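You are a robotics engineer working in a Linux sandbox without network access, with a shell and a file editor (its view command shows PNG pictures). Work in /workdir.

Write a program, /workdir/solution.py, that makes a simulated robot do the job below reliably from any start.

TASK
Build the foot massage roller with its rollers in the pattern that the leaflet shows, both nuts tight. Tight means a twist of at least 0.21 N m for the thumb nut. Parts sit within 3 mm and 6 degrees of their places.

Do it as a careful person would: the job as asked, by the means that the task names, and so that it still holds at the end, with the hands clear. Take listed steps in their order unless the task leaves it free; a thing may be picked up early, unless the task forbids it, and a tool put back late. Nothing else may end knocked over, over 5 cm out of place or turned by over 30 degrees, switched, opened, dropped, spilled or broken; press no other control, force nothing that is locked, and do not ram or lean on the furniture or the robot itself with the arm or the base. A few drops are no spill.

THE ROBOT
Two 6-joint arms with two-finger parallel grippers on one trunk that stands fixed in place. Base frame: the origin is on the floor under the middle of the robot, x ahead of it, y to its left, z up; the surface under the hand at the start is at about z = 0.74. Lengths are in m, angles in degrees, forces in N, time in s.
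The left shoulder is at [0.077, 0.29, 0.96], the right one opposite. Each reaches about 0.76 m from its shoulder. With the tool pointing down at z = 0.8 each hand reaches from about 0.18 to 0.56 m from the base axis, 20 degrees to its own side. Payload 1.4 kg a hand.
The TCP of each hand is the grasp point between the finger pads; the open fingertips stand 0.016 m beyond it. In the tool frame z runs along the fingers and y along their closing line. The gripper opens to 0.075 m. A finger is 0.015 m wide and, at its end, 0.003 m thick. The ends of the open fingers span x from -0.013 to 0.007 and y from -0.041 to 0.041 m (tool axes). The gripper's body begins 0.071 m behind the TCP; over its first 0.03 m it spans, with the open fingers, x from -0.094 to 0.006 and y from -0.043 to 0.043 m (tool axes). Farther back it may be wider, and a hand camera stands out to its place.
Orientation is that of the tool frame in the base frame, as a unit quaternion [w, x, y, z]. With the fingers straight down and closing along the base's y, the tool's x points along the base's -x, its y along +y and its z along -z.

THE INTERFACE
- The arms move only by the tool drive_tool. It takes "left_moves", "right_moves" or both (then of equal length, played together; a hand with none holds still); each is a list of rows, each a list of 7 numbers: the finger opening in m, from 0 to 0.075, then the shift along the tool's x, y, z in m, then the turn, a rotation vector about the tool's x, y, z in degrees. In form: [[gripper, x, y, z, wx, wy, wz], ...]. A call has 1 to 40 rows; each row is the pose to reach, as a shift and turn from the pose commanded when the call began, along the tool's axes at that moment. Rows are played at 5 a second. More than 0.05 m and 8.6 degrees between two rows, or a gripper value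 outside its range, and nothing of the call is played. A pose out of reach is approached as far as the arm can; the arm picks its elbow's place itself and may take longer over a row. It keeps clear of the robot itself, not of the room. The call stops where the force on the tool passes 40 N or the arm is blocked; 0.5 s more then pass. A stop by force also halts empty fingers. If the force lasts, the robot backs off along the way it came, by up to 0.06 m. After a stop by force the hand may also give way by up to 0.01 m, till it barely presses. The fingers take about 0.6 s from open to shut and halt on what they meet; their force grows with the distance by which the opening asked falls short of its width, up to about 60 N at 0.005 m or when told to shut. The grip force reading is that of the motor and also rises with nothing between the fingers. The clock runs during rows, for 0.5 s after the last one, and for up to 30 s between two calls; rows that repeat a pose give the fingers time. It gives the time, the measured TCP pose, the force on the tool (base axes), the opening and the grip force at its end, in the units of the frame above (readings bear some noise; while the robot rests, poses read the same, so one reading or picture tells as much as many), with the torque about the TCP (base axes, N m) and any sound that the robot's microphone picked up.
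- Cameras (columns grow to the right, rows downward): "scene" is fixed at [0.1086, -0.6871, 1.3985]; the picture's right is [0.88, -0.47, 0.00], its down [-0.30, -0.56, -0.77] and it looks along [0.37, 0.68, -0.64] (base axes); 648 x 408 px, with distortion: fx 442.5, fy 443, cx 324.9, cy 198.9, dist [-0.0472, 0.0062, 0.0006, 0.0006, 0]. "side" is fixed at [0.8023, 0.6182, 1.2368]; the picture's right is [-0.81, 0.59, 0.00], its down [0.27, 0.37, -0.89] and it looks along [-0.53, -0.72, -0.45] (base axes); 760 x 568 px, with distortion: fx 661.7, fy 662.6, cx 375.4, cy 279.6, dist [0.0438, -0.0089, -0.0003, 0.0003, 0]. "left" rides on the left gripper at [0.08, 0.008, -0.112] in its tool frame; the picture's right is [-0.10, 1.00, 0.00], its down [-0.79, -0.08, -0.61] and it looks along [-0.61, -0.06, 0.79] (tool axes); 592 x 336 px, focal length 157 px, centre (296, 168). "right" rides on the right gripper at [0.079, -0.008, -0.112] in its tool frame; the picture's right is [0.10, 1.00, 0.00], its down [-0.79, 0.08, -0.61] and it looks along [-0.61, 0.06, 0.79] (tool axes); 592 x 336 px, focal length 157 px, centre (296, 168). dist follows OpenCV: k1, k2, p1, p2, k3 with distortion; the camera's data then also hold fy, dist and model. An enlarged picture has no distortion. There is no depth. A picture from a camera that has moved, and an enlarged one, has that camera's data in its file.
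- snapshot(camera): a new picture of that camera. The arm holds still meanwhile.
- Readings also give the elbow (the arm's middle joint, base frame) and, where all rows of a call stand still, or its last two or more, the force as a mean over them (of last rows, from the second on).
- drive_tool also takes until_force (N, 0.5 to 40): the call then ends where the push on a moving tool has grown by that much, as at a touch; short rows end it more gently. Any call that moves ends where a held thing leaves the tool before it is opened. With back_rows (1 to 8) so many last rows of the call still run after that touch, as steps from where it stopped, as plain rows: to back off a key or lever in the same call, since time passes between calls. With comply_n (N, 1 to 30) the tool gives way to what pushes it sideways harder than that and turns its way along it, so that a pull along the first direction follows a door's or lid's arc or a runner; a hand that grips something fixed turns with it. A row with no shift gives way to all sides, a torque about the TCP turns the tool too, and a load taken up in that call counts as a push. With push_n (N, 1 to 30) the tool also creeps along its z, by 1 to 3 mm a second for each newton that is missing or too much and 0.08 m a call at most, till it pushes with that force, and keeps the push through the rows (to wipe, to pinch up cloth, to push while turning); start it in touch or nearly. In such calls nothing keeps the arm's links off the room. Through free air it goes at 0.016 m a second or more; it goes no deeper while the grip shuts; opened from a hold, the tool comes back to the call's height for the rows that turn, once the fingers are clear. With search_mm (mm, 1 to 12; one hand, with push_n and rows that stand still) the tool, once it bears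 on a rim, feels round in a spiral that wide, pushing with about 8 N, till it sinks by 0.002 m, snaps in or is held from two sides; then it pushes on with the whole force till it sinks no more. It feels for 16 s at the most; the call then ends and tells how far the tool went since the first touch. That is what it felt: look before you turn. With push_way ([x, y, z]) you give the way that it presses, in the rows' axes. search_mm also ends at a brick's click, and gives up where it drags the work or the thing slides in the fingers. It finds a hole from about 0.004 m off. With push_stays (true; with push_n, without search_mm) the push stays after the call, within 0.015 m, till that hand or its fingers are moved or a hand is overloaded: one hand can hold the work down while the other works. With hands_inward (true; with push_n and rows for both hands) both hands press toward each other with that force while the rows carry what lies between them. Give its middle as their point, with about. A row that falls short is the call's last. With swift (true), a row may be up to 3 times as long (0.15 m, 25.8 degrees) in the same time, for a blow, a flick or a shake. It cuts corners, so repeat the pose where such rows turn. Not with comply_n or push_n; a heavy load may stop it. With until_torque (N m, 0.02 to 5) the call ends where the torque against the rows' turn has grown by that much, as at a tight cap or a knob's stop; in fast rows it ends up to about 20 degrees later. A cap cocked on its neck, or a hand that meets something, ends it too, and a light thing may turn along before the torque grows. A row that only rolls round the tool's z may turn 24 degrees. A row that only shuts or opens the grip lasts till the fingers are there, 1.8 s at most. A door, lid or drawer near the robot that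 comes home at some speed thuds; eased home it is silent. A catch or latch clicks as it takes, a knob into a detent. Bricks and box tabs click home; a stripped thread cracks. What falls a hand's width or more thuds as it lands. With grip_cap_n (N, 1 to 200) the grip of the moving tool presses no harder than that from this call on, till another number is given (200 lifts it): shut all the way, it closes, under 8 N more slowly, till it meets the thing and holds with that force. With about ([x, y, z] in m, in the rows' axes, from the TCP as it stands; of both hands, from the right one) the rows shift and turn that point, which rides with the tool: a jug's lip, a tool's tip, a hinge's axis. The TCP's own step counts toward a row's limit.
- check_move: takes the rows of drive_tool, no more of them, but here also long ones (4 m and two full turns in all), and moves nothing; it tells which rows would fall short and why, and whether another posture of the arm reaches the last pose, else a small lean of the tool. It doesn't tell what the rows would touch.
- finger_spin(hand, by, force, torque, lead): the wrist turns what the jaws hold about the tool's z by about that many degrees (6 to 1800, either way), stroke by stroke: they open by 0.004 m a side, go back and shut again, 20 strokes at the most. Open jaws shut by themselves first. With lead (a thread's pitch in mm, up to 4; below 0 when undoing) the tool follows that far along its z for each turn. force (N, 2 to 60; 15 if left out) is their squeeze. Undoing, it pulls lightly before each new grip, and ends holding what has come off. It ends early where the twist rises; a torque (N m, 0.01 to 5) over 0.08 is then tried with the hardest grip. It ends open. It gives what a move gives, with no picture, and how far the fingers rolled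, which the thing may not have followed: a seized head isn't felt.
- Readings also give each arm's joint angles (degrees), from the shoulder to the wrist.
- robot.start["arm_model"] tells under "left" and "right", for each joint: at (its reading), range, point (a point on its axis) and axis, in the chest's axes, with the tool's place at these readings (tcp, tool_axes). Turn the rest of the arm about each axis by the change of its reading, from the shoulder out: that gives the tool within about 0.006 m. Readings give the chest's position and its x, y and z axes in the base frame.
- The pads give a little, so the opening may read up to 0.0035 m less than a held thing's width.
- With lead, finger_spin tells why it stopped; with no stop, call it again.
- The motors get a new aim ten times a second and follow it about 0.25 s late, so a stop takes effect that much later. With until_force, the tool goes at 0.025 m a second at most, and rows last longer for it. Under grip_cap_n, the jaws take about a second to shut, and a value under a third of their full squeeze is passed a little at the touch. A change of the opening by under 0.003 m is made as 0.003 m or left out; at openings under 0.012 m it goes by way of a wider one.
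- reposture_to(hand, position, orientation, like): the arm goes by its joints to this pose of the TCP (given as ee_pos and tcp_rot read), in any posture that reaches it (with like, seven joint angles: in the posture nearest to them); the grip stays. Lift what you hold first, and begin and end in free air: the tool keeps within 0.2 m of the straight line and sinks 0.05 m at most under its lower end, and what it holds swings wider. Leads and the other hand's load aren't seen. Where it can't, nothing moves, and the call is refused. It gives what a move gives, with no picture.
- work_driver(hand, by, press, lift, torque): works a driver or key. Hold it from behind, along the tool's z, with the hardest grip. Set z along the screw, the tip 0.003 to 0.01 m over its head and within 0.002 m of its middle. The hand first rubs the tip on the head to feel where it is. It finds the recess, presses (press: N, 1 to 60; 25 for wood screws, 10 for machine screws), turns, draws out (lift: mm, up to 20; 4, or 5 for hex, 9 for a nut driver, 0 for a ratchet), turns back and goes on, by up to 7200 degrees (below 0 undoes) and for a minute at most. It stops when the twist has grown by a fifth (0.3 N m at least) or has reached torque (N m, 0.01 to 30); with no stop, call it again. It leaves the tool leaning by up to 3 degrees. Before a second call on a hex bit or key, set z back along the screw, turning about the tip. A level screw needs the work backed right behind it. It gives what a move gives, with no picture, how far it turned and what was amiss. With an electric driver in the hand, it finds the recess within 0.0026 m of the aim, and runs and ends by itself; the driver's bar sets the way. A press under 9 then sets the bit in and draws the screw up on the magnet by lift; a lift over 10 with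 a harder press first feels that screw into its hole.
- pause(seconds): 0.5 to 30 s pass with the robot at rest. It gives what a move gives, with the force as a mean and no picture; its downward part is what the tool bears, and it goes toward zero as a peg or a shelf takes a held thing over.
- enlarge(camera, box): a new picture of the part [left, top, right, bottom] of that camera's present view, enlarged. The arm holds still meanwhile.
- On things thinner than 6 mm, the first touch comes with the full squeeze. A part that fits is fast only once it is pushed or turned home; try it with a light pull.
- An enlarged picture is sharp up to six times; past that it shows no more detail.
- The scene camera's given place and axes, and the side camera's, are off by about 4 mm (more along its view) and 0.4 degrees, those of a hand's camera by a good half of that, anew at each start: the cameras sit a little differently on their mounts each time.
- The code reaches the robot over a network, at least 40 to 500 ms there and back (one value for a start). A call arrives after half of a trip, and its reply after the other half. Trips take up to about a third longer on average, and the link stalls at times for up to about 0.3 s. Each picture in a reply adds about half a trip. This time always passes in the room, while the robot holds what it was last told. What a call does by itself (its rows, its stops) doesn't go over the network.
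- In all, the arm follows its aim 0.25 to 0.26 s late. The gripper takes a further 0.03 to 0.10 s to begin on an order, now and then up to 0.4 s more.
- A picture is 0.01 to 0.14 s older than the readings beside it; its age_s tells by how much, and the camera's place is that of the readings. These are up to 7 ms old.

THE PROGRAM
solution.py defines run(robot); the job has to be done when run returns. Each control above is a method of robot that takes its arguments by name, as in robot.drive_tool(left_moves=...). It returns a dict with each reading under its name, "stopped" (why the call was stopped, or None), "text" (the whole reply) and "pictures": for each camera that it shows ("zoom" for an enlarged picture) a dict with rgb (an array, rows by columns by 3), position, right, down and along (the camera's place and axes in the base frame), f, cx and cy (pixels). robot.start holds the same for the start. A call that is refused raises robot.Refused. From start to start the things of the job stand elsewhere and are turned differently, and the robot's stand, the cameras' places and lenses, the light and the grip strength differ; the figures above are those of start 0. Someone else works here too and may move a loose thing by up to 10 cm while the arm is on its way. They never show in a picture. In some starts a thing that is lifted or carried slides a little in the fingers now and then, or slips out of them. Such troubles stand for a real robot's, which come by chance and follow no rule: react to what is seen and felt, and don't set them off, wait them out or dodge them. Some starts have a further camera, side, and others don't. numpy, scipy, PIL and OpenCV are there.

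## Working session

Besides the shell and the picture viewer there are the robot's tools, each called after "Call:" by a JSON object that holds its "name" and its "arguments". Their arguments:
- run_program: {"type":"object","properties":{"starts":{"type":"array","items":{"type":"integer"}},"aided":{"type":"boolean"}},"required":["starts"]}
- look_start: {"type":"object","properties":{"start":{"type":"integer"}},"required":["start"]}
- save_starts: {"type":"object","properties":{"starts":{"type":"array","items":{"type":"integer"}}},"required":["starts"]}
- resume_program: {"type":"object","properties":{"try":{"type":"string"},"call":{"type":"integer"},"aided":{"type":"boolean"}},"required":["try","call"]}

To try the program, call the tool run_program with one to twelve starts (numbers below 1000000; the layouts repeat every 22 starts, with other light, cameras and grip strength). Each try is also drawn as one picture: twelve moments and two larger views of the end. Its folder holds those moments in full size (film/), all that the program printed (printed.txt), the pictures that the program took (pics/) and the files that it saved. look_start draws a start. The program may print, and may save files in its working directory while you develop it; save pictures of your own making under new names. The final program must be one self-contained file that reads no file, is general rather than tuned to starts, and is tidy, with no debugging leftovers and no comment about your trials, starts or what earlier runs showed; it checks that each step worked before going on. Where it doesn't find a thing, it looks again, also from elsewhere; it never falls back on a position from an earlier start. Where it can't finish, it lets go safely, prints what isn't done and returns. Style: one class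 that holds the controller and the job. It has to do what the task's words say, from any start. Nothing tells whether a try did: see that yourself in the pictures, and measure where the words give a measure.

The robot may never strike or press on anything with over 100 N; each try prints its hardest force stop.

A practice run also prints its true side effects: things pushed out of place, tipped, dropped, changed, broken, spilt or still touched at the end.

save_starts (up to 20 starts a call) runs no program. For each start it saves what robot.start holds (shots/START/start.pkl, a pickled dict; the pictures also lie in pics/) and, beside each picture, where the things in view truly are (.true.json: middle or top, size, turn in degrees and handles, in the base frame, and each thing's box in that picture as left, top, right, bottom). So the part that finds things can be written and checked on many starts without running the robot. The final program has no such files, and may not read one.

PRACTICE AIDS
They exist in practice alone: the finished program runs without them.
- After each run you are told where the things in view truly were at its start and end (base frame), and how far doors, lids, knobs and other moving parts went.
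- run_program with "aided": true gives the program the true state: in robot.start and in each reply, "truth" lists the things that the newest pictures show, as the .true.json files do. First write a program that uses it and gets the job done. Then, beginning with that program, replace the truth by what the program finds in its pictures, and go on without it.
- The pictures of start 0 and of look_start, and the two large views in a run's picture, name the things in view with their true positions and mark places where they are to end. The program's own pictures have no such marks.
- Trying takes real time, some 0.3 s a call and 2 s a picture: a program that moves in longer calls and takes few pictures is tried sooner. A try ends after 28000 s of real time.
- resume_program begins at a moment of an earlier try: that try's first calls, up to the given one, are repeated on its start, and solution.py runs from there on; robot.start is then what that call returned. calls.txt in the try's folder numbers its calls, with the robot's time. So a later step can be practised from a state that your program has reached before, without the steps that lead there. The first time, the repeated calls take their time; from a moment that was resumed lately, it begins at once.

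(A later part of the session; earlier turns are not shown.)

```bash
cd /workdir && cat src/g_hands.py
```

```text
    # ------------------------------------------------------------------------ handling

    def miss(self, arm, pose, points):
        """How far the points, which ride with the tool, are from where this pose would put them."""
        way = difference(self.tool(arm), pose)
        return max(*norm((way[:3] + np.cross(way[3:], points - pose[0])) * [1, 1, 0.3]), 0.04 * norm(way[3:]))

    def settle(self, arm, pose, points, tolerance=0.0012):
        """Moves to a pose and corrects till the points that ride with the tool are in place."""
        for correction in range(8):
            if self.miss(arm, pose, points) < tolerance:
                return
            self.glide(arm, pose)
            if correction and (self.tool(arm)[0] - pose[0])[2] > 0.01:
                self.relax(arm)
                self.glide(arm, raised(pose, HOVER))
                raise Setback(f"something is in the {arm.hand} hand's way")

    def squeeze(self, arm, gap):
        arm.gap = gap
        self.play(arm, [arm.command] * 2)

    def let_go(self, arm, gap):
        """Stops pushing, then opens the fingers."""
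        self.play(arm, [self.joints(arm.hand)])
        self.squeeze(arm, gap)

    def choose(self, seat, things):
        """One of the things for the seat, how to take it and how to put it there, if one grasp does both."""
        lifts = (seat.approach, *np.arange(0, seat.entry - 0.015 if seat.axle else 0.001, 0.012)[::-1])
        puts = self.holds(seat, lifts, -FIRST_STROKE * (seat.kind == "nut"))
        for slack in (SLACK, SLACK / 2):
            options = [(take.cost + puts[key].cost + thing.tried.count(key), key, thing, take)
                       for thing in things if thing.kind == seat.kind
                       for key, take in self.holds(thing, (HOVER, 0), slack=slack).items() if key in puts]
            if options:
                _, key, thing, take = min(options, key=lambda option: option[0])
                thing.tried.append(key)
                return thing, take, puts[key]
        return None

    def pick(self, thing, hold):
        arm, before = hold.arm, pose_of(thing)
        arm.gap = hold.gap
        self.hover(arm, hold.pose, HOVER)
        view = self.register(self.view(arm.hand, around(thing, 0.02)))
        racked = is_racked(thing)
        beside = [other for other in self.everything() if in_sight(view.p, thing.p[None], solids([other]))[0]]
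        self.score = pin_down([view], thing, beside, 0.001 if racked else 0.006, 2)
        if self.score < SEEN:
            thing.p, thing.R = before
            raise Setback(f"the {thing.kind} is no longer where it was")
        pose = compose(pose_of(thing), compose(invert(before), hold.pose))
        self.glide(arm, raised(pose, 0.7 * HOVER))
        self.settle(arm, pose, pose[0][None])
        grip = compose(invert(self.tool(arm)), pose_of(thing))
        self.squeeze(arm, 0)
        self.check_grip(arm, thing)
        arm.held, arm.grip = thing, (grip[0] * [1, 0, 1], grip[1])
        arm.taken = place(thing, 2 * self.rack.half[2] * racked), pose
        self.loose.remove(thing)
        self.glide(arm, raised(self.tool(arm), HOVER))

    def grips(self, arm, thing):
        return -0.005 < self.opening(arm) - 2 * thing.half[0] < 0.002

    def check_grip(self, arm, thing):
        if not self.grips(arm, thing):
            raise Setback(f"the {thing.kind} is not between the fingers")

    def inspect(self, seat):
        """Views of a seat from every camera that sees it, by which the axles' lean is measured."""
        region = seat.p * [1, 1, 0] + box_corners((-0.03, 0.03), np.array([-1, 1]) * (0.03 + seat.half[1]),
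                                                  (BOARD_Z, 0.93))
        cameras = [camera for camera, stand in self.stands.items()
                   if in_sight(stand.p, region, self.blockers(camera)).sum() > 3]
        views = [self.register(self.view(camera, region, ahead=False)) for camera in (*self.arms, *cameras)]
        views = [view for view in views if view.trusted or view.camera in self.arms]
        axles = [each for each in self.seats if each.kind == "axle" and each.part]
        for axle in axles:
            axle.part.p, axle.part.R = pose_of(axle)
            axle.part.cov = spread(0.0001, [0.9, 0.9, 0], lever=0.054 * Z)
        if axles:
            fit(views, [axle.part for axle in axles], self.everything(), narrowing(0.0025))
        return views

    def measure_grip(self, arm, views):
        """Finds how the held part sits between the fingers."""
        held, (p, R) = arm.held, self.tool(arm)
        self.check_grip(arm, held)
        seek(views, [held], self.everything(held), grid(0.01, 0.0015, 0.01, step=0.0015) @ R.T,
             [rotation(a * R[:, 1]) for a in np.radians(np.arange(-12, 13, 1.5))], 0.0015, 8)
        held.cov = spread(0.002, [2, 2, 2 * (held.kind == "rail")], held.R)
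        fit(views, [held], self.everything(), narrowing(0.0018))
        arm.grip = compose(invert((p, R)), pose_of(held))

    def tool_for(self, arm, seat, lift):
        """The tool pose that brings the held part in line with its seat, so far above it."""
        turn = np.eye(3)
        for k in (1, 2) if seat.kind == "rail" else (2,):
            axis = turn @ arm.held.R[:, k]
            turn = swing(axis * np.sign(axis @ seat.R[:, k]), seat.R[:, k]) @ turn
        return compose((seat.p + lift * seat.R[:, 2], turn @ arm.held.R), invert(arm.grip))

    def height(self, arm, seat):
        return (arm.held.p - seat.p) @ seat.R[:, 2]

    def line_up(self, arm, seat, exactly):
        """Brings the held part right over its seat, by what the cameras see of both.

        Unless it is to be done exactly, a small correction needs no further look.
        """
        lift = seat.entry + 0.004
        for _ in range(4):
            self.measure_grip(arm, self.inspect(seat))
            if seat.axle:
                p, R = pose_of(seat.axle.part)
                seat.p, seat.R = p + (seat.p - p)[2] * R[:, 2], R
            mouths = seat.p + np.array([(0, y, lift - seat.half[2])
                                        for y in (STUD_SEATS if seat.kind == "rail" else (0,))]) @ seat.R.T
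            goal = self.tool_for(arm, seat, lift)
            miss = self.miss(arm, goal, mouths)
            self.settle(arm, goal, mouths, 0.0007 if exactly else 0.0012)
            if miss < (0.0015 if exactly else 0.004):
                return

    def lower(self, arm, seat, lift):
        """Lowers the held part along its seat's axis; tells if it got that far.

        A blocked arm pushes aslant, so a part that catches is eased in by a plumb push.
        """
        p, R = self.tool(arm)
        self.glide(arm, (p + min(lift - self.height(arm, seat), 0) * seat.R[:, 2], R), 0.025, free=False)
        if self.height(arm, seat) > lift + 0.0035:
            push = self.joints(arm.hand) + self.effort(arm, arm.held.p - seat.half[2] * Z, -5 * Z)
            self.play(arm, [push] * 3 + [arm.command] * 2)
        return self.height(arm, seat) < lift + 0.0035

    def feel_in(self, arm, seat):
        """Works the held part round on what it has caught on, then sets it straight again."""
        self.play(arm, [self.joints(arm.hand) + self.effort(arm, arm.held.p, -2 * Z)] * 2)
        down = -Z @ self.read_pose(arm.hand)[1]
        if not self.play(arm, [arm.command] * 2, push_n=5, push_way=down.tolist(), search_mm=3):
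            self.relax(arm)
        self.measure_grip(arm, self.inspect(seat))
        self.glide(arm, self.tool_for(arm, seat, self.height(arm, seat)), free=False)

    def slide_in(self, arm, seat, lift):
        """Lowers the held part step by step; tells if it is far enough in to be let go.

        The rail, once it is on both studs, may still have to find the tips of the axles.
        """
        if all(self.lower(arm, seat, stop) for stop in [*np.arange(seat.entry - 0.009, lift, -0.025), lift]):
            return True
        self.measure_grip(arm, self.inspect(seat))
        for _ in range(2 if self.on_studs(arm, seat) else 0):
            self.feel_in(arm, seat)
            if self.lower(arm, seat, lift):
                return True
        return self.height(arm, seat) < (seat.entry - 0.014 if seat.axle else 0.004)

    def on_studs(self, arm, seat):
        return seat.kind == "rail" and self.height(arm, seat) < seat.entry - 0.007

    def insert(self, arm, seat, lift):
        """Works the held part into its seat, following an axle's lean, which it then takes out."""
        way_in = Record(**vars(seat))
        for attempt in range(8):
            self.line_up(arm, way_in, attempt > 0 or seat.kind in ("axle", "rail"))
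            if self.start_thread(arm, seat) if seat.kind == "nut" else self.slide_in(arm, way_in, lift):
                if seat.axle:
                    upright = self.tool_for(arm, seat, max(self.height(arm, seat), 0.002))
                    self.settle(arm, upright, arm.held.p[None], 0.0008)
                return
            stuck = self.on_studs(arm, seat)
            self.glide(arm, self.tool_for(arm, way_in, seat.entry + 0.008), 0.025, free=False)
            if stuck:
                break
        raise Setback(f"the {seat.kind} does not go into its place")

    def release(self, arm, retreat):
        thing, arm.held = arm.held, None
        self.let_go(arm, 2 * thing.half[0] + 0.008)
        self.glide(arm, raised(self.tool(arm), retreat), 0.1)

    def deliver(self, arm, seat, pose, lift=0.0):
        """Leaves the held part in a seat or on a bare spot, where the tool has it at about this pose."""
        self.hover(arm, pose, seat.approach)
        if seat.entry:
            self.insert(arm, seat, lift)
        else:
            self.register(self.view(arm.hand))
            for clear in (0.012, 0.001):
                self.glide(arm, raised(self.tool(arm), clear + (seat.p - arm.held.p)[2]), free=False)
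            self.loose.append(body(seat.kind, np.r_[arm.held.p[:2], seat.p[2]], seat.R))
        self.release(arm, seat.approach - (arm.held.p - seat.p)[2])

    def bring(self, seats):
        """Brings a part to the first of the seats that a grasp allows; tells if there was one."""
        for seat in seats:
            choice = self.choose(seat, self.loose)
            if choice:
                thing, take, put = choice
                self.pick(thing, take)
                self.deliver(put.arm, seat, put.pose, put.lift)
                return True
        return False

    def stopovers(self, seat):
        """Bare spots on the board from which one grasp would bring a part to the seat."""
        planes = solids(self.everything(self.board, self.table))
        places = self.board.p + (grid(0.1, 0.25, 0, step=0.05) - 0.02 * X) @ self.board.R.T
        standing = [self.frame.R] if seat.kind != "axle" else []
        lying = [rot_z(a) @ rot_y(math.pi / 2) for a in (0, 0.8, -0.8, 1.6) if seat.kind != "rail"]
        parts = [thing for thing in self.loose if thing.kind == seat.kind]
        for thing, R in itertools.product(parts[:1], standing + lying):
            bare = [p for p in resting(self.board, seat.kind, places, R)
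                    if distances(p + surface(seat.kind) @ R.T, planes).min() > 0.025]
            for p in sorted(bare, key=lambda p: 2 * p[0] + norm(p - thing.p))[:6]:
                spot = place(body(seat.kind, p, R), 0)
                if self.choose(seat, [spot]):
                    yield spot

    # ------------------------------------------------------------------------ screwing

    def start_thread(self, arm, seat):
        """Sets the held nut on its stud and gives it a first turn; tells if it took."""
        self.lower(arm, seat, seat.entry - 0.008)
        start = self.tool_for(arm, seat, self.height(arm, seat))
        self.follow(arm, [orbited(start, seat.p, -degrees) for degrees in range(6, FIRST_STROKE, 6)],
                    self.effort(arm, arm.held.p, -3 * Z), until_torque=RUNNING_TWIST)
        self.measure_grip(arm, self.inspect(seat))
        return self.height(arm, seat) < seat.entry - 0.001 and norm((arm.held.p - seat.p)[:2]) < 0.0025

    def plan_stroke(self, seat):
        """The hand that turns the nut farthest in one go, and its poses for that, clockwise."""
        shape, options = patches(gripper_shape(round(NUT_GAP * 1000))[1]), []
        for arm, tilt in itertools.product(self.arms.values(), (20, 30, 40)):
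            planes = self.obstacles(arm, seat.p, seat.part)
            poses = [compose(raised(pose_of(seat), 0.001), pinch("nut", yaw, tilt)) for yaw in range(160, -161, -8)]
            free = [self.strain(arm, raised(pose, seat.approach)) < math.inf
                    and clearance(shape, pose, planes) > 0.003 for pose in poses]
            for is_free, run in itertools.groupby(zip(free, poses), key=lambda entry: entry[0]):
                stroke = [pose for _, pose in run]
                spare = max(len(stroke) - 22, 0) // 2
                options.append((is_free * len(stroke), arm, stroke[spare:spare + 22]))
        length, arm, stroke = max(options, key=lambda option: option[0])
        if length < 7:
            raise Setback("there is no room to turn the nut")
        return arm, stroke

    def twist(self, arm, seat, degrees):
        """Turns a resisting nut on in small steps, by so many degrees at most; tells the twist felt."""
        start, most = self.tool(arm), 0.0
        for step in range(3, degrees, 3):
            self.follow(arm, [orbited(start, seat.p, -step)])
            most = max(most, self.reading[arm.hand + "_wrist_torque"][2])
            if most > AMPLE_TWIST:
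                break
        return most

    def tighten(self, seat):
        """Runs a started nut down, stroke by stroke, till it is tight on the rail."""
        arm, stroke = self.plan_stroke(seat)
        arm.gap, at = NUT_GAP, len(stroke) // 2
        self.hover(arm, stroke[at], seat.approach)
        self.confirm(seat)
        self.glide(arm, raised(stroke[at], (seat.part.p - seat.p)[2]))
        for _ in range(600 // len(stroke)):
            lift = (seat.part.p - seat.p)[2]
            poses = [raised(pose, lift) for pose in stroke]
            self.follow(arm, poses[at::-1])
            self.settle(arm, poses[0], poses[0][0][None], 0.0015)
            self.squeeze(arm, 0)
            self.check_grip(arm, seat)
            press = self.effort(arm, seat.part.p, -3 * Z * (lift > seat.entry - 0.004))
            resisted = self.follow(arm, poses[1:], press, until_torque=RUNNING_TWIST)
            at = np.argmin([norm(difference(pose, self.tool(arm))[3:]) for pose in poses])
            felt = self.twist(arm, seat, min(8 * int(len(poses) - at), 45)) if resisted else 0
            self.let_go(arm, NUT_GAP)
            self.confirm(seat)
            if felt > ENOUGH_TWIST and (seat.part.p - seat.p)[2] < 0.0015:
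                self.glide(arm, raised(self.tool(arm), seat.approach))
                return
        raise Setback("the nut does not run down its stud")

    # ------------------------------------------------------------------------ the job

    def look_for_part(self, seat, views):
        """Notes whether a part sits in the seat; a nut may sit anywhere on its stud."""
        seat.part, thing = None, body(seat.kind, seat.p, seat.R)
        scenery = self.everything()
        shifts = (np.arange(0, seat.entry, 0.001)[:, None] * Z if seat.kind == "nut"
                  else grid(0.002, 0.002, 0, step=0.001))
        seek(views, [thing], scenery, shifts, [np.eye(3)], 0.0015)
        thing.cov = spread(0.001, [1, 1, seat.kind == "rail"])
        fit(views, [thing], scenery, narrowing(0.002))
        thing.cov = None
        self.score = certainty(views, thing, solids([]))
        self.found = thing
        off = (thing.p - seat.p) * [1, 1, seat.kind != "nut"]
        if self.score > SEEN and norm(off) < (0.0045 if seat.axle else 0.0025):
            seat.part = thing

    def confirm(self, seat):
        self.look_for_part(seat, self.inspect(seat))
        if not seat.part:
            raise Setback(f"the {seat.kind} is not seen in its place")

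    def free_hands(self):
        """Puts back what a hand holds, opens the fingers and withdraws the arms."""
        for arm in sorted(self.arms.values(), key=lambda arm: self.tool(arm)[0][2]):
            if arm.held and self.grips(arm, arm.held):
                self.deliver(arm, *arm.taken)
            arm.held = None
            if not arm.gap:
                self.let_go(arm, min(self.opening(arm) + 0.012, MAX_GAP))
            self.rest(arm)

    def reseat_rollers(self, views):
        """Fits those top rollers anew that hold their axle too far aslant for the rail."""
        for seat in [seat for seat in self.seats if seat.axle][-len(AXLE_SEATS):]:
            self.look_for_part(seat, views)
            if seat.part and norm((seat.part.p - seat.p)[:2]) > 0.0015:
                self.loose.append(seat.part)
                seat.part = None
                self.mount(seat)

    def mount(self, seat):
        """Fills a seat; after a setback, it first surveys everything anew."""
        for attempt in range(ATTEMPTS):
            try:
                if attempt:
                    self.free_hands()
                    views = self.sweep()
                    self.check_frame(views)
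                    self.look_for_part(seat, views)
                    self.take_stock(views)
                    if seat.kind == "rail" and not seat.part:
                        self.reseat_rollers(views)
                if not seat.part:
                    if not (self.bring([seat]) or self.bring(self.stopovers(seat)) and self.bring([seat])):
                        raise Setback(f"no {seat.kind} can be brought to its place")
                    self.confirm(seat)
                if seat.kind == "nut":
                    self.tighten(seat)
                return
            except Setback as setback:
                self.report(setback)
        raise Setback(f"{ATTEMPTS} attempts with the {seat.kind} have failed")

    def report(self, setback):
        print(f"Setback: {setback}.")

    def withdraw(self):
        for _ in range(3):
            try:
                return self.free_hands()
            except Setback as setback:
                self.report(setback)
        print("The hands could not be withdrawn; what they hold is let go where it is.")
        for arm in self.arms.values():
            if arm.held:
                with suppress(Setback):
                    self.glide(arm, raised(self.tool(arm), -0.008), 0.025, free=False)
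                    self.release(arm, HOVER)

    def build(self):
        done = 0
        try:
            self.prepare()
            for seat in self.seats:
                self.mount(seat)
                done += 1
            print("The massage roller is built and both nuts are tight.")
        except Setback as setback:
            undone = ", ".join(seat.kind for seat in self.seats[done:]) or "everything"
            print(f"Giving up, as {setback}. Not fitted: {undone}.")
        self.withdraw()


def run(robot):
    RollerBuilder(robot).build()
```

```bash
cd /workdir && cat src/b_vision.py src/c_finding.py
```

```text
# ---------------------------------------------------------------------------- outlines

def round_outline(part, centres, axis, eye):
    """Edge samples of a turned piece, for one centre or for many."""
    to_eye = eye - centres
    height = (to_eye @ axis)[..., None]
    radial = to_eye - height * axis
    up = (np.where(height < 0, -1, 1) * axis)[..., None, :]
    front = unit(radial)[..., None, :]
    across = np.cross(up, front)
    h, r, degrees, on_side, tone = part.marks.T
    hidden = np.arcsin(np.minimum(part.corner / (norm(radial) + 1e-9), 0.8))[..., None]
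    angle = (np.radians(degrees) - hidden * np.sin(np.radians(degrees)))[..., None]
    outward = np.cos(angle) * front + np.sin(angle) * across
    tangent = np.where(on_side[:, None] > 0, up, np.cross(up, outward))
    points = centres[..., None, :] + h[:, None] * up + r[:, None] * outward
    return points, tangent, outward, tone.astype(int)


def flat_outline(part, centre, R, eye):
    """Edge samples of a flat piece: its rims and the holes in its upper face."""
    (a, b, c), r = part.half, part.corner
    step = max(0.007, b / 25)
    flat = [((s * a, y, 0), s * X) for s in (-1, 1) for y in np.arange(r - b + 0.003, b - r, step)]
    flat += [((x, s * b, 0), s * Y) for s in (-1, 1) for x in np.arange(r - a + 0.002, a - r, step)]
    for angle in np.radians(np.arange(11.25, 360, 22.5)) if r > 0.01 else ():
        out = rot_z(angle)[:, 0]
        flat.append((np.sign(out) * [a - r, b - r, 0] + r * out, out))
    points, outward = np.array(flat).transpose(1, 0, 2)
    facing = np.sum((R.T @ (eye - centre) - points) * outward, axis=1) > 0
    upper = ~facing | (part.rim == ANY)
    points = np.r_[points[upper] + c * Z, points[facing] - c * Z]
    outward = np.r_[outward[upper], outward[facing]]
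    tone = np.full(len(points), part.rim)
    for y in part.holes:
        points = np.r_[points, y * Y + c * Z + part.bore * PRISM[:16:2]]
        outward = np.r_[outward, PRISM[:16:2]]
        tone = np.r_[tone, [DARK] * 8]
    return centre + points @ R.T, np.cross(Z, outward) @ R.T, outward @ R.T, tone


def outline(thing, eye):
    """Points on a body's edges with their tangents, outward directions and tones."""
    found = []
    for part in SHAPES[thing.kind]:
        centre = thing.p + thing.R @ part.at
        if len(part.marks):
            found.append(round_outline(part, centre, thing.R[:, 2], eye))
        elif part.rim is not None:
            found.append(flat_outline(part, centre, thing.R, eye))
        for start, end, outward, count in part.lines:
            points = centre + np.linspace(start, end, count) @ thing.R.T
            found.append((points, unit(np.gradient(points, axis=0)), [thing.R @ outward] * count,
                          [DARK] * count))
    return [np.concatenate(column) for column in zip(*found)]


# ---------------------------------------------------------------------------- pictures

# Makes differences of colour count for more than differences of brightness.
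VIVID = (4 * np.eye(3) - 1).astype(np.float32)


def picture(data):
    """A camera's reply as a picture without distortion, with pixel centres at whole numbers."""
    rgb = np.ascontiguousarray(data["rgb"])
    f, centre = data["f"], np.array([data["cx"], data["cy"]]) - 0.5
    if np.any(data.get("dist", 0)):
        lens = np.array([[f, 0, centre[0]], [0, data["fy"], centre[1]], [0, 0, 1]])
        plain = np.array([[f, 0, centre[0]], [0, f, centre[1]], [0, 0, 1]])
        rgb = cv2.undistort(rgb, lens, np.array(data["dist"], float), None, plain)
    return Record(rgb=rgb, f=f, centre=centre, size=np.array(rgb.shape[1::-1]), fields={})


def stated_pose(data):
    axes = np.c_[data["right"], data["down"], data["along"]]
    return np.array(data["position"], float), Rotation.from_matrix(axes).as_matrix()


def project(pic, local):
    """Pixels of points that are given in the camera's axes."""
    return pic.centre + pic.f * local[..., :2] / np.maximum(local[..., 2:], 1e-4)


def within(pic, pixels, margin=3):
    return np.all((pixels > margin) & (pixels < pic.size - 1 - margin), axis=-1)


def box_around(lens, view, points):
    """The part of a camera's picture that holds the points, or None if they are not in it."""
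    pixels = project(lens, (points - view.p) @ view.R)
    middle = (pixels.min(0) + pixels.max(0)) / 2
    half = np.maximum(np.ptp(pixels, axis=0) / 2 + 2, lens.size / 12)
    low, high = np.clip([middle - half, middle + half], 0, lens.size).astype(int)
    return [*low.tolist(), *high.tolist()] if (high - low).min() > 30 else None


def image_direction(local, direction):
    return unit(direction[..., :2] * local[..., 2:] - local[..., :2] * direction[..., 2:])


def look_up(image, pixels):
    at = np.clip(pixels + 0.5, 0, np.array(image.shape[1::-1]) - 1).astype(int)
    return image[at[..., 1], at[..., 0]]


def edge_field(pic, blur):
    """Per pixel, the doubled angle of the edge's normal, of length 1 on a distinct edge."""
    if blur not in pic.fields:
        tones = cv2.GaussianBlur(np.log(pic.rgb + np.float32(25)), (0, 0), blur) @ VIVID
        gx, gy = (cv2.Sobel(tones, cv2.CV_32F, *order, scale=blur / 8) for order in ((1, 0), (0, 1)))
        xx, xy, yy = (gx * gx).sum(2), (gx * gy).sum(2), (gy * gy).sum(2)
        field = np.dstack([xx - yy, 2 * xy]) / (xx + yy + 0.07 ** 2)[..., None]
        pic.fields[blur] = field.astype(np.float16)
    return pic.fields[blur]


def agreement(pic, local, tangent, blur):
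    """How well edge samples (camera axes) lie along the picture's edges, and which are in it."""
    pixels = project(pic, local)
    field = look_up(edge_field(pic, blur), pixels)
    t = image_direction(local, tangent)
    score = (field[..., 0] * (t[..., 1] ** 2 - t[..., 0] ** 2)
             - field[..., 1] * 2 * t[..., 0] * t[..., 1])
    inside = within(pic, pixels)
    return score * inside, inside


def blur_for(pic, distance, tolerance):
    """The blur at which edges that are off by the tolerance still count."""
    return float(2 ** np.clip(round(math.log2(0.6 * tolerance * pic.f / distance)), 0, 4))


def find_edges(pic, pixels, normals, tone, reach):
    """Offset along each normal to the likeliest edge within reach, and that edge's weight."""
    half = int(min(1.6 * reach.max(), 60)) + 3
    steps = np.arange(-half, half + 1)
    line = pixels[:, None] + steps[:, None] * normals[:, None]
    along = (normals[:, ::-1] * [1, -1])[:, None]
    profile = np.mean([cv2.remap(pic.rgb, (line + k * along).astype(np.float32), None,
                                 cv2.INTER_LINEAR, borderMode=cv2.BORDER_REPLICATE)
                       for k in (-1.5, -0.5, 0.5, 1.5)], axis=0, dtype=np.float32)
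    kernel = np.array([[-0.25, -0.5, 0, 0.5, 0.25]], np.float32)
    slope = norm(cv2.filter2D(profile, -1, kernel))
    contrast = cv2.filter2D(np.log(profile + 25), -1, -kernel)
    strength = np.where((tone == ANY)[:, None], norm(contrast),
                        np.einsum("nsc,nc->ns", contrast, TONES[tone]))[:, 1:-1]
    before, here, after = slope[:, :-2], slope[:, 1:-1], slope[:, 2:]
    offset = steps[1:-1] + 0.5 * (before - after) / np.minimum(before - 2 * here + after, -1e-6)
    far = np.abs(offset) / reach[:, None]
    peak = (here >= before) & (here > after) & (strength > 0.045) & (far < 1.6)
    merit = peak * np.sqrt(np.clip(strength, 0, 0.5)) * np.exp(-0.5 * np.minimum(far, 9) ** 2)
    rows, best = np.arange(len(pixels)), merit.argmax(1)
    weight = peak[rows, best] * np.clip(strength[rows, best] / 0.15, 0, 1)
    return offset[rows, best] * (weight > 0), weight


def edge_residuals(view, pic, samples, reach):
    """Distances from samples to the edges found, as (points, sideways directions, distances,
    weights, noise), all in the room's axes and units."""
    points, tangent, outward, tone = samples
    local = (points - view.p) @ view.R
    keep = within(pic, project(pic, local))
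    if not keep.any():
        return None
    local = local[keep]
    normals = image_direction(local, tangent[keep] @ view.R)[:, ::-1] * [1, -1]
    inward = np.sum(normals * image_direction(local, outward[keep] @ view.R), axis=1) < 0
    normals[inward] *= -1
    sideways = np.c_[normals, -np.sum(normals * local[:, :2], axis=1) / local[:, 2]]
    pixel = local[:, 2] / pic.f / norm(sideways)
    offset, weight = find_edges(pic, project(pic, local), normals, tone[keep],
                                np.maximum(reach / pixel, 1.2))
    return (points[keep], unit(sideways) @ view.R.T, offset * pixel, weight,
            np.hypot(0.35 * pixel, 0.00015))


def narrowing(reach):
    """How far from the outlines a fit looks for edges, round by round."""
    return [*(reach * 0.6 ** np.arange(max(1, round(math.log(0.0006 / reach, 0.6))))), 0.0006]


def fit(views, things, scenery, reaches):
    """Moves the views and things that have a covariance till outlines and pictures agree.

    Their covariances shrink accordingly, and each thing learns how many of its edge samples
    were in sight (seen) and what share of them was found (support).
    """
    free = [item for item in (*views, *things) if item.cov is not None]
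    slot = {id(item): slice(6 * k, 6 * k + 6) for k, item in enumerate(free)}
    priors = [((item.p, item.R), np.linalg.inv(item.cov)) for item in free]
    for reach in reaches:
        planes = solids({id(item): item for item in (*things, *scenery)}.values())
        blocks = [(None, np.zeros((0, 6 * len(free))), *np.zeros((3, 0)))]
        for view, thing in itertools.product(views, things):
            samples = outline(thing, view.p)
            visible = in_sight(view.p, samples[0], np.r_[planes, view.blockers])
            for pic in view.pictures:
                found = edge_residuals(view, pic, [column[visible] for column in samples], reach)
                if found:
                    points, sideways, *rest = found
                    rows = np.zeros((len(points), 6 * len(free)))
                    for item, sign in ((thing, 1), (view, -1)):
                        if item.cov is not None:
                            rows[:, slot[id(item)]] = sign * np.c_[
                                sideways, np.cross(points - item.p, sideways)]
                    blocks.append((thing, rows, *rest))
        rows, miss, weight, noise = (np.concatenate(column) for column in list(zip(*blocks))[1:])
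        belief, pull = np.zeros((6 * len(free),) * 2), np.zeros(6 * len(free))
        for item, (pose, certainty) in zip(free, priors):
            belief[slot[id(item)], slot[id(item)]] = certainty
            pull[slot[id(item)]] = certainty @ difference(pose, (item.p, item.R))
        step = np.zeros(6 * len(free))
        for width in reach * np.array([1, 0.5, 0.25, 0.12, 0.12]):
            outlier = ((miss - rows @ step) / np.hypot(width, 1.5 * noise)) ** 2
            weighted = rows.T * (weight / (1 + outlier) ** 2 / (2 * noise) ** 2)
            certainty = belief + weighted @ rows
            step = np.linalg.solve(certainty, pull + weighted @ miss)
        for item in free:
            change = step[slot[id(item)]]
            item.p, item.R = item.p + change[:3], rotation(change[3:]) @ item.R
    covariance = np.linalg.inv(certainty)
    for item in free:
        item.cov = covariance[slot[id(item)], slot[id(item)]]
    for thing in things:
        hits = [(weight > 0) & (np.abs(miss - rows @ step) < 0.0003 + 2 * noise)
                for owner, rows, miss, weight, noise in blocks if owner is thing]
        thing.seen = sum(map(len, hits))
        thing.support = sum(map(np.sum, hits)) / max(thing.seen, 1)


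def visible_outline(view, things, scenery):
    points, tangent = (np.concatenate(column) for column in
                       list(zip(*[outline(thing, view.p) for thing in things]))[:2])
    keep = in_sight(view.p, points, np.r_[solids([*things, *scenery]), view.blockers])
    return points[keep], tangent[keep]


def grid(*spans, step):
    """All combinations of offsets within plus and minus each span."""
    return box_corners(*[np.arange(-int(span / step), int(span / step) + 1) * step for span in spans])


def seek(views, things, scenery, shifts, turns, tolerance, reluctance=0):
    """Shifts and turns the things together, about the first, to where they match best."""
    pivot = things[0].p
    total, count = np.zeros((2, len(turns), len(shifts)))
    for view in views:
        points, tangent = visible_outline(view, things, scenery)
        stride = 1 + len(points) // 150
        for (k, turn), pic in itertools.product(enumerate(turns), view.pictures):
            local = ((points[::stride] - pivot) @ turn.T + pivot - view.p) @ view.R
            score, inside = agreement(pic, local + (shifts @ view.R)[:, None],
                                      tangent[::stride] @ turn.T @ view.R,
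                                      blur_for(pic, norm(pivot - view.p), tolerance))
            total[k] += score.sum(1)
            count[k] += inside.sum(1)
    merit = total / np.maximum(count, 0.7 * count.max() + 1)
    moves = np.hypot(norm(shifts), 0.05 * norm(rotvec(turns))[:, None])
    k, best = np.unravel_index((merit - reluctance * moves).argmax(), merit.shape)
    for thing in things:
        thing.p, thing.R = pivot + turns[k] @ (thing.p - pivot) + shifts[best], turns[k] @ thing.R
    return merit[k, best]


def best_view_turn(view, things, pivot, span, step):
    """The turn of a view about the pivot, within span, that matches the things best."""
    points, tangent = (column[::2] for column in visible_outline(view, things, []))
    turns = Rotation.from_rotvec(grid(span, span, span, step=step)).as_matrix()
    pic = view.pictures[0]
    score, _ = agreement(pic, ((points - pivot) @ turns + pivot - view.p) @ view.R,
                         tangent @ turns @ view.R, blur_for(pic, 1, 1.5 * step))
    return turns[score.sum(1).argmax()]


# ---------------------------------------------------------------------------- finding the parts

# Log colour of each kind against the board, and in print against the paper:
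# red less green, green less blue, half the brightness.
COLOURS = {"ribbed": (0.22, 0.38, 0.05), "fluted": (-0.38, 0.36, -0.2),
           "knobbly": (0.33, 0.23, -0.3), "nut": (0, 0, -0.3)}
PRINTED = {"ribbed": (0.18, 0.3, -0.37), "fluted": (-0.37, 0.26, -0.53),
           "knobbly": (0.19, 0.08, -0.59), "nut": (0, 0, -0.5)}
SEEN = 0.43


def floor_at(board, places):
    """Height of the board or the table under each place."""
    slab = SHAPES["board"][0]
    local = (places - board.p) @ board.R - slab.at
    return np.where(np.all(np.abs(local[..., :2]) < slab.half[:2] + 0.002, axis=-1), BOARD_Z, TABLE_Z)


def is_upright(thing):
    return abs(thing.R[2, 2]) > 0.7


def is_racked(thing):
    return thing.kind == "axle" and is_upright(thing)


def resting(board, kind, places, R):
    """The centres of a part that rests at the places."""
    lifted = floor_at(board, places) + SHAPES[kind][0].half[2 if abs(R[2, 2]) > 0.7 else 0]
    return places * [1, 1, 0] + lifted[..., None] * Z


def likeness(views, kind, centres, turns, planes, tolerance):
    """How well a part would match the pictures, for each turn and each of the centres."""
    total, count = np.zeros((2, len(turns), len(centres)))
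    part = SHAPES[kind][0]
    for view in views:
        for pic in view.pictures:
            shown = within(pic, project(pic, (centres - view.p) @ view.R), 8)
            shown[shown] = in_sight(view.p, centres[shown], np.r_[planes, view.blockers])
            if not shown.any():
                continue
            middle = centres[shown].mean(0)
            blur = blur_for(pic, norm(middle - view.p), tolerance)
            batches = np.array_split(np.flatnonzero(shown), 1 + shown.sum() // 1500)
            for (k, R), batch in itertools.product(enumerate(turns), batches):
                if part.rim is None:
                    points, tangent = round_outline(part, centres[batch], R[:, 2], view.p)[:2]
                else:
                    points, tangent = (each[::3] for each in flat_outline(part, middle, R, view.p)[:2])
                    points = points - middle + centres[batch, None]
                score, inside = agreement(pic, (points - view.p) @ view.R, tangent @ view.R, blur)
                total[k, batch] += score.mean(1)
                count[k, batch] += inside.mean(1)
    return total / (count + 0.3)


def showing(views, point):
    """The views, with only those pictures that the point lies in."""
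    narrowed = [Record(**{**vars(view), "cov": None, "pictures": [
        pic for pic in view.pictures if within(pic, project(pic, (point - view.p) @ view.R))]})
        for view in views]
    return [view for view in narrowed if view.pictures]


def shade(view, pic, points, planes):
    """The log colour of those of the points that the picture shows."""
    pixels = project(pic, (points - view.p) @ view.R)
    shown = within(pic, pixels) & in_sight(view.p, points, np.r_[planes, view.blockers])
    return np.log(look_up(pic.rgb, pixels[shown]).mean(0) + 10) if shown.sum() > 8 else None


def colour_of(views, thing, board, planes):
    spots = board.p + grid(0.11, 0.31, 0, step=0.02) @ board.R.T
    found = []
    for view in showing(views, thing.p):
        for pic in view.pictures:
            own, grey = (shade(view, pic, points, planes)
                         for points in (thing.p + 0.7 * surface(thing.kind) @ thing.R.T, spots))
            if own is not None and grey is not None:
                found.append(own - grey)
    return np.median(found or [np.zeros(3)], axis=0)


def nearest_colour(colour, palette):
    """How far a colour is from the nearest in the palette, and that one's kind."""
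    r, g, b = colour
    return min((norm(np.array([r - g, g - b, (r + g + b) / 6]) - known), kind) for kind, known in palette.items())


def certainty(views, thing, planes):
    """How surely a part is where it has just been fitted, up to 1."""
    return (likeness(views, thing.kind, thing.p[None], [thing.R], planes, 0.001).item() + thing.support) / 2


def pin_down(views, thing, scenery, span, swerve=8):
    """Refines a resting part's place and direction; tells how surely it is there, up to 1.

    The part may shift by the span, and turn by so many steps of 3 mm at its end.
    """
    views, planes = showing(views, thing.p), solids(scenery)
    step = 0 if thing.kind != "rail" and is_upright(thing) else 0.003 / thing.half.max()
    turns = [rot_z(a) @ thing.R for a in np.unique(step * np.arange(-swerve, swerve + 1))]
    centres = thing.p + grid(span, span, 0, step=0.002)
    scores = likeness(views, thing.kind, centres, turns, planes, 0.002)
    thing.p, thing.R = centres[scores.max(0).argmax()], turns[scores.max(1).argmax()]
    thing.cov = spread([span / 3, span / 3, 0.0001], [0.01, 0.01, math.degrees(step)])
    fit(views, [thing], scenery, narrowing(0.002))
    thing.cov = None
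    return certainty(views, thing, planes)


def candidates(views, kind, turns, places, board, scenery, tolerance):
    """The places and turns at which a part matches better than nearby, best first."""
    planes = solids(scenery)
    places = places[distances(resting(board, "ribbed", places, np.eye(3)), planes) > 0.008]
    places = resting(board, kind, places, turns[0])
    scores = likeness(views, kind, places, turns, planes, tolerance)
    best = scores.max(0)
    while best.max() > 0.1:
        k = best.argmax()
        yield body(kind, places[k], turns[scores[:, k].argmax()])
        best[norm(places - places[k]) < 0.02] = 0


def find_parts(views, wanted, board, scenery, middle, spans):
    """Those of the wanted kinds (one entry a part) that rest within the spans about the middle."""
    wanted, found, rated = list(wanted), [], []
    flat = [rot_z(a) for a in np.radians(range(0, 180, 10))]
    lying = [R @ rot_y(math.pi / 2) for R in flat]
    for kinds, turns, step, tolerance, least in (
            (("rail",), flat, 0.014, 0.014, 0.55),
            (ROLLERS, flat[:1], 0.006, 0.006, 0.55),
            (("nut",), flat[:1], 0.006, 0.006, 0.55),
            (("fluted", "knobbly"), lying[::3], 0.004, 0.004, SEEN),
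            (("axle",), lying, 0.008, 0.008, SEEN),
            (("nut",), lying[::3], 0.006, 0.006, SEEN),
            (("ribbed",), lying[::2], 0.004, 0.001, 0.38)):
        beside, places = scenery + found, middle + grid(*spans, 0, step=step)
        for thing in itertools.islice(candidates(views, kinds[0], turns, places, board, beside, tolerance),
                                      40 * any(kind in wanted for kind in kinds)):
            if thing.kind in COLOURS:
                thing.kind = nearest_colour(colour_of(views, thing, board, solids(beside)), COLOURS)[1]
            if thing.kind in kinds and thing.kind in wanted and len(showing(views, thing.p)) > 1:
                rated.append((pin_down(views, thing, beside, step + 0.003), thing))
        for score, thing in sorted(rated, key=lambda entry: -entry[0]):
            if score > least and thing.kind in wanted and distances(thing.p[None], solids(found))[0] > 0.009:
                wanted.remove(thing.kind)
                found.append(thing)
    return found


def find_cloth(views, board):
    """Stumps that cover what is bright yellow on the table."""
    places = board.p + grid(0.3, 0.66, 0, step=0.03)
    votes = np.zeros(len(places))
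    for view in views:
        for pic in view.pictures:
            pixels = project(pic, (places - view.p) @ view.R)
            r, g, b = np.log(look_up(cv2.blur(pic.rgb, (5, 5)), pixels) + 10.0).T
            shown = within(pic, pixels) & in_sight(view.p, places, view.blockers)
            votes += shown * np.where((g - b > 0.75) & (r > g), 1, -2)
    return [body("cloth", p + 0.01 * Z) for p in places[(votes > 0) & (floor_at(board, places) < BOARD_Z)]]


def find_leaflet(view, board):
    """The leaflet that leans behind the board, or None."""
    leaflet = body("leaflet", board.p + board.R @ [0.22, 0, -0.01], board.R @ rot_y(-math.radians(60)))
    for span, step, degrees in ((0.16, 0.012, 24), (0.016, 0.004, 4)):
        seek([view], [leaflet], [], grid(0.7 * span, span, 0, step=step),
             [rot_z(a) for a in np.radians(np.linspace(-degrees, degrees, 13))], step)
    leaflet.cov = spread(0.006, 1.5)
    fit([view], [leaflet], [], narrowing(0.005))
    leaflet.cov = None
    corners = [corner for corner in around(leaflet, 0)[::2] if showing([view], corner)]
    return leaflet if len(corners) >= 3 and leaflet.support > 0.55 else None


def drawn_parts(leaflet):
    """Where the leaflet's picture of the finished thing shows the two nuts, then each roller."""
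    rollers = [(0.042 + 0.0094 * layer - 0.004 * k, 0.1193 - 0.0129 * k, 0)
               for layer in range(3) for k in range(len(AXLE_SEATS))]
    return leaflet.p + np.array([(0.0827, 0.1327, 0), (0.062, 0.067, 0), *rollers]) @ leaflet.R.T


def read_pattern(view, leaflet, scenery):
    """The kinds of roller in the leaflet, by layer and axle, or None unless all are plain to see.

    The black nuts tell exactly where the picture lies.
    """
    pic, spots = view.pictures[-1], drawn_parts(leaflet)
    shifts, blot, patch = (grid(*spans, 0, step=0.0006) @ leaflet.R.T
                           for spans in ((0.009, 0.009), (0.005, 0.005), (0.0019, 0.0037)))
    nuts = shifts[:, None, None] + spots[:2, None] + blot
    spots += shifts[look_up(pic.rgb, project(pic, (nuts - view.p) @ view.R)).mean((1, 2, 3)).argmin()]
    paper, *shades = (shade(view, pic, spot + patch, solids(scenery))
                      for spot in (spots[2] + 0.035 * leaflet.R[:, 1], *spots))
    if any(colour is None for colour in (paper, *shades)):
        return None
    doubts, kinds = zip(*[nearest_colour(colour - paper, PRINTED) for colour in shades])
    if kinds[:2] != ("nut", "nut") or "nut" in kinds[2:] or max(doubts[2:]) > 0.15:
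        return None
    return np.reshape(kinds[2:], (-1, len(AXLE_SEATS))).tolist()
```

```bash
cd /workdir && cat harness.py spy.py st.py; cat tmp/ed.py; cat tmp/p4.py; ls runs; df -h . | tail -1
```

```text
import pickle, time, traceback, base64, zlib
np.set_printoptions(precision=2, suppress=True, linewidth=200)
MM = np.array([1e3] * 3 + [57.3] * 3)
STATE = None
class Logged:
    def __init__(s, robot):
        s._r = robot; s.Refused = robot.Refused; s.start = robot.start; s.log = [('start', {}, s.pack(robot.start))]; s.n = 0; s.truth = []
    def pack(s, r):
        r = {k: v for k, v in r.items() if k not in ('scene', 'side', 'left', 'right', 'zoom')}
        r['pictures'] = {c: {**p, 'rgb': cv2.imencode('.png', p['rgb'], [cv2.IMWRITE_PNG_COMPRESSION, 1])[1]} for c, p in r.get('pictures', {}).items()}
        return r
    def add(s, *e):
        s.n += 1
        if s.n % 40 == 0: s.flush(s.n - 40); s.log = []
        s.log.append(e)
    def flush(s, i): pickle.dump(s.log, open('log%04d.pkl' % i, 'wb'))
    def __getattr__(s, name):
        def f(**k):
            try: r = getattr(s._r, name)(**k)
            except s.Refused as e:
                s.add(name, k, {'refused': str(e)}); raise
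            s.truth = r.get('truth') or s.truth
            s.add(name, k, s.pack(r)); return r
        return f
STATES = {}; NOTES = []
def dumps(b):
    d = {k: v for k, v in vars(b).items() if k not in ('robot', 'reading', 'views')}
    d['lenses'] = {c: Record(f=l.f, centre=l.centre, size=l.size) for c, l in b.lenses.items()}
    d['stands'] = {c: Record(p=l.p, R=l.R, cov=l.cov) for c, l in b.stands.items()}
    return zlib.compress(pickle.dumps(d))
def mark(b, label=''):
    STATES[b.robot.n] = dumps(b); note(b, 'MARK', label)
def note(b, *a):
    NOTES.append(f"{b.robot.n} t{b.reading['time_s']:.0f} " + ' '.join(f'{x:.2f}' if isinstance(x, float) else str(x) for x in a))
def restore(cls, robot, state=None):
    b = cls.__new__(cls); vars(b).update(pickle.loads(zlib.decompress(state or base64.b64decode(STATE)))); b.robot = robot; b.reading = robot.start
    if 'time_s' not in b.reading or 'left_ee_pos' not in b.reading: b.reading = robot.pause(seconds=.5)
    return b
def run(robot):
    r = Logged(robot); t = time.time()
    try: main(r)
    except Exception as e: print(repr(e)); NOTES.append(traceback.format_exc()[-900:])
    print('calls', r.n, 'real', round(time.time() - t), 'cpu', round(time.process_time()))
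    r.flush(r.n // 40 * 40); pickle.dump(STATES, open('states.pkl', 'wb')); open('notes.txt', 'w').write('\n'.join(NOTES) + '\n')

def feel(b, arm, seat, *more):
    h = arm.hand
    note(b, *more, 'off', (arm.held.p - seat.p) * 1e3 if arm.held else '', 'lag', difference(b.tool(arm), b.aimed(arm)) * MM, b.reading[h + '_wrist_force'], b.opening(arm) * 1e3)
class B(RollerBuilder):
    def choose(b, seat, things):
        r = super().choose(seat, things)
        if things is not b.loose: return r
        if not r: note(b, 'NOTE nochoice'); return r
        thing, take, put = r
        note(b, 'choose', b.seats.index(seat) if seat in b.seats else 'S', thing.kind, 'up' if is_upright(thing) else 'LYING', (thing.p - b.frame.p), take.arm.hand, take.style, take.cost, put.cost, put.lift, round(heading(put.pose[1][:, 1]) - 90)); return r
    def pick(b, thing, hold):
        p = pose_of(thing); b.score = 0
        try: super().pick(thing, hold)
        finally: note(b, 'pick', b.score, b.opening(hold.arm) * 1e3, difference(pose_of(hold.arm.taken[0]), p) * MM if hold.arm.held else '')
        mark(b, 'held')
    def measure_grip(b, arm, views):
        t = arm.held; p = pose_of(t); super().measure_grip(arm, views); b.views = views
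        note(b, ' seen', [v.camera[:2] + '?' * (not v.trusted) for v in views], difference(pose_of(t), p) * MM, t.seen, t.support)
    def line_up(b, arm, seat, e):
        super().line_up(arm, seat, e)
        if seat.axle and seat.entry > .05: RollerBuilder.look_for_part(b, seat, b.views); note(b, ' empty', b.score, b.found.support); seat.part = None
    def settle(b, arm, pose, points, tol=.0012):
        n = b.robot.n; m = b.miss(arm, pose, points); super().settle(arm, pose, points, tol); note(b, ' settle', m * 1e3, b.robot.n - n, b.miss(arm, pose, points) * 1e3)
    def lower(b, arm, seat, lift, *a):
        n = b.robot.n; r = super().lower(arm, seat, lift, *a); feel(b, arm, seat, ' lower', lift * 1e3, r, 'pushed' * (b.robot.n - n - 1)); return r
    def look_for_part(b, seat, views):
        super().look_for_part(seat, views); t = b.found
        note(b, 'part', seat.kind, bool(seat.part), b.score, t.support, t.seen, difference(pose_of(t), pose_of(seat)) * MM)
    def take_stock(b, views):
        r = super().take_stock(views); note(b, 'stock', r, len(b.loose), sum(not s.part for s in b.seats)); return r
    def twist(b, arm, seat, d):
        n = b.robot.n; r = super().twist(arm, seat, d); note(b, 'twist', d, b.robot.n - n, r); return r
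    def plan_stroke(b, seat):
        r = super().plan_stroke(seat); note(b, 'stroke', r[0].hand, len(r[1]), round(math.degrees(math.acos(-r[1][0][1][2, 2])))); return r
    def report(b, e): note(b, 'SETBACK', e); mark(b, 'setback')
    def mount(b, seat): mark(b, b.seats.index(seat)); super().mount(seat)
    def feel_in(b, arm, seat):
        h = b.height(arm, seat); super().feel_in(arm, seat); note(b, 'NOTE search', h * 1e3, b.height(arm, seat) * 1e3)
    def register(b, view):
        b.S = []; p = view.p; v = super().register(view)
        if len(b.S) > 1: note(b, 'reg', v.camera, *b.S, norm(v.p - p) * 1e3)
        return v
    def matched(b, *a):
        r = super().matched(*a); b.S.append(r.support); return r
    def relax(b, arm):
        p = b.tool(arm); f = b.reading[arm.hand + '_wrist_force']; super().relax(arm); note(b, 'NOTE relax', bool(b.reading['stopped']))
    def prepare(b):
        super().prepare(); note(b, 'NOTE', ''.join(s.kind[0] for s in b.seats[4:16]), (b.frame.p * 1e3).astype(int)[:2], len(b.stands))
    def breakaway(b, seat):
        arm, stroke = b.plan_stroke(seat); arm.gap = NUT_GAP; pose = stroke[len(stroke) // 2]
        b.travel(arm, joints_for(arm.hand, raised(pose, seat.approach), arm.errors)); b.settle(arm, pose, pose[0][None]); b.squeeze(arm, 0); T = []
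        for d in np.arange(1, 12): b.follow(arm, [orbited(pose, seat.p, d)]); T.append(round(-100 * b.reading[arm.hand + '_wrist_torque'][2]))
        note(b, 'NOTE undo', *T); b.squeeze(arm, NUT_GAP); b.glide(arm, raised(b.tool(arm), seat.approach))
import sys,re,glob
import numpy as np
def vec(s): return np.array([float(x) for x in s.split()])
for f in sorted(glob.glob(f'runs/{sys.argv[1]}*/notes.txt')):
    L=open(f).read().split('\n');out=[];cur=None;extra=[];t0=0
    for l in L:
        m=re.match(r'(\d+) t(\d+) +(\S+) ?(.*)',l)
        if not m:
            continue
        n,t,k,r=int(m[1]),int(m[2]),m[3],m[4]
        if k=='choose':
            w=r.split();cur=[w[0]+('L' if 'LYING' in r else '')+':'];out.append(cur)
        elif k=='seen':
            v=vec(re.findall(r'\[([-\d. e]+)\]',r)[0]);s=float(r.split()[-1]);cur.append('s')
            if np.linalg.norm(v[:3])>7 or np.linalg.norm(v[3:])>5 or s<.65: extra.append(f'{n} seen {v} {s}')
        elif k=='lower': cur.append('.pwW'[r.count('pushed')] if 'True' in r else 'X')
        elif k in('SETBACK','twist','leans','stroke','NOTE') or (k=='stock' and 'False' in r) or (k=='MARK' and 'DONE' in r): extra.append(f'{n} t{t} {k} {r}')
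        elif k=='pick' and float(r.split()[0])<.55: extra.append(f'{n} pick {r[:10]}')
        elif k=='empty' and float(r.split()[0])>.33: extra.append(f'{n} empty {r}')
        elif k=='part' and 'True' in r and float(r.split()[2])<.53: extra.append(f'{n} part {r[:28]}')
    print('==',f.split('/')[1],' '.join(''.join(c) for c in out));print('   '+' | '.join(extra))
import sys
def sub(f,a,b):
    s=open('/workdir/src/'+f).read()
    assert s.count(a)==1,(f,s.count(a),a[:60])
    open('/workdir/src/'+f,'w').write(s.replace(a,b))
def between(f,a,z,b):
    s=open('/workdir/src/'+f).read();i=s.index(a);j=s.index(z,i) if z else len(s)
    open('/workdir/src/'+f,'w').write(s[:i]+b+s[j:])
from tmp.r2 import *
import core,builtins
LOG=[]
class K(RollerBuilder):
    def joints(b,h): return b.arms[h].command
    def opening(b,arm): return 2*arm.held.half[0] if arm.held else arm.gap
    def play(b,arm,path,**k):
        arm.command=path[-1];b.rows+=len(path)
        if arm.held: arm.held.p,arm.held.R=compose(b.tool(arm),arm.grip)
    def travel(b,arm,goal):
        path=[arm.command,*b.route(arm,goal)];pts=gripper_shape(round(max(b.opening(arm),arm.gap)*1000))[1]
        if arm.held: pts=np.r_[pts,arm.grip[0]+surface(arm.held.kind)@arm.grip[1].T]
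        sh=patches(pts);P=[true_pose(arm.hand,j,arm.errors) for j in [path[0],*joint_path(arm.hand,path,.015,5)]];pl=np.array([p[:2] for p,_ in P]);b.H.append(max(p[2] for p,_ in P))
        for name,S in(('',solids(b.everything(arm.held))),('ARM',b.limb(b.other(arm)))):
            room=np.array([clearance(sh,p,S,.035) for p in P]);need=np.minimum(.035,np.minimum(*[room[k]-.003+norm(pl-pl[k]) for k in(0,-1)]));k=(room-need).argmin()
            if (room-need)[k]<-.008: b.out.append(f'{b.what}{arm.hand[0]}{name}:{room[k]*1e3:.0f}/{need[k]*1e3:.0f}')
        L=min(distances(np.concatenate([np.linspace(a,c,6) for a,c in zip(q[1:5],q[2:6])]),b.limb(b.other(arm))).min() for q in [chain(arm.hand,j)[0] for j in path])
        if L<.05: b.out.append(f'{b.what}LINK{L*1e3:.0f}')
        b.play(arm,path)
    def view(b,*a,**k): return Record(trusted=True)
    def register(b,v): return v
    def pick(b,thing,hold):
        arm=hold.arm;arm.gap=hold.gap;b.what='pick'+thing.kind[:2]
        b.hover(arm,hold.pose,HOVER);arm.held=thing;arm.grip=compose(invert(hold.pose),pose_of(thing));arm.gap=0;b.loose.remove(thing)
    def deliver(b,arm,seat,pose,lift=0):
        b.what='put'+seat.kind[:2];b.hover(arm,pose,seat.approach);arm.gap=2*seat.half[0]+.008;arm.held=None
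        if not seat.entry: b.loose.append(body(seat.kind,seat.p,seat.R))
for run in sys.argv[1:]:
    S=pickle.load(open(f'runs/{run}/states.pkl','rb'));b=restore(K,Record(start=dict(time_s=0,left_ee_pos=0)),S[min(S)]);b.sweeps=0;b.out=[];b.H=[];b.rows=0;t0=time.process_time()
    for k in range(3):
        b.what=f'sw{k}'
        try: b.sweep()
        except Setback as e: b.out.append(str(e))
    b.rows=0;b.H=[];t0=time.process_time()
    for seat in b.seats:
        if not b.bring([seat]): b.out.append('nochoice')
        seat.part=body(seat.kind,seat.p,seat.R)
    print(run[-2:],b.frame.p[:2],b.rows,np.percentile(b.H,[50,90,100]),round(time.process_time()-t0),*b.out,flush=True)
003_start0
004_start1
004_start2
004_start25
005_start0
005_start3
006_start0
006_start5
007_start0
007_start5
008_start0
008_start21
009_start0
009_start21
010_start0
010_start5
011_start12
011_start14
011_start17
011_start18
011_start2
011_start9
012_start0
012_start18
013_start0
013_start7
014_start7
015_start0
015_start17
015_start18
015_start2
016_start0
016_start17
016_start18
016_start2
017_start17
018_start17
019_start0
019_start17
019_start18
020_start0
021_start0
022_start0
023_start0
023_start12
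023_start17
023_start18
023_start2
023_start9
024_start0
024_start17
024_start18
024_start2
025_start2
026_start2
027_start18
028_start2
029_start23
029_start26
029_start28
029_start30
029_start32
029_start33
029_start35
029_start37
029_start38
029_start40
029_start41
029_start42
030_start26
031_start26
032_start46
032_start50
032_start53
032_start54
032_start56
032_start57
032_start59
032_start60
032_start61
032_start63
032_start64
032_start65
033_start46
033_start50
033_start59
033_start66
033_start67
033_start69
033_start70
033_start71
033_start73
033_start74
033_start77
033_start80
/dev/vda        252G   15G   67G  18% /
```

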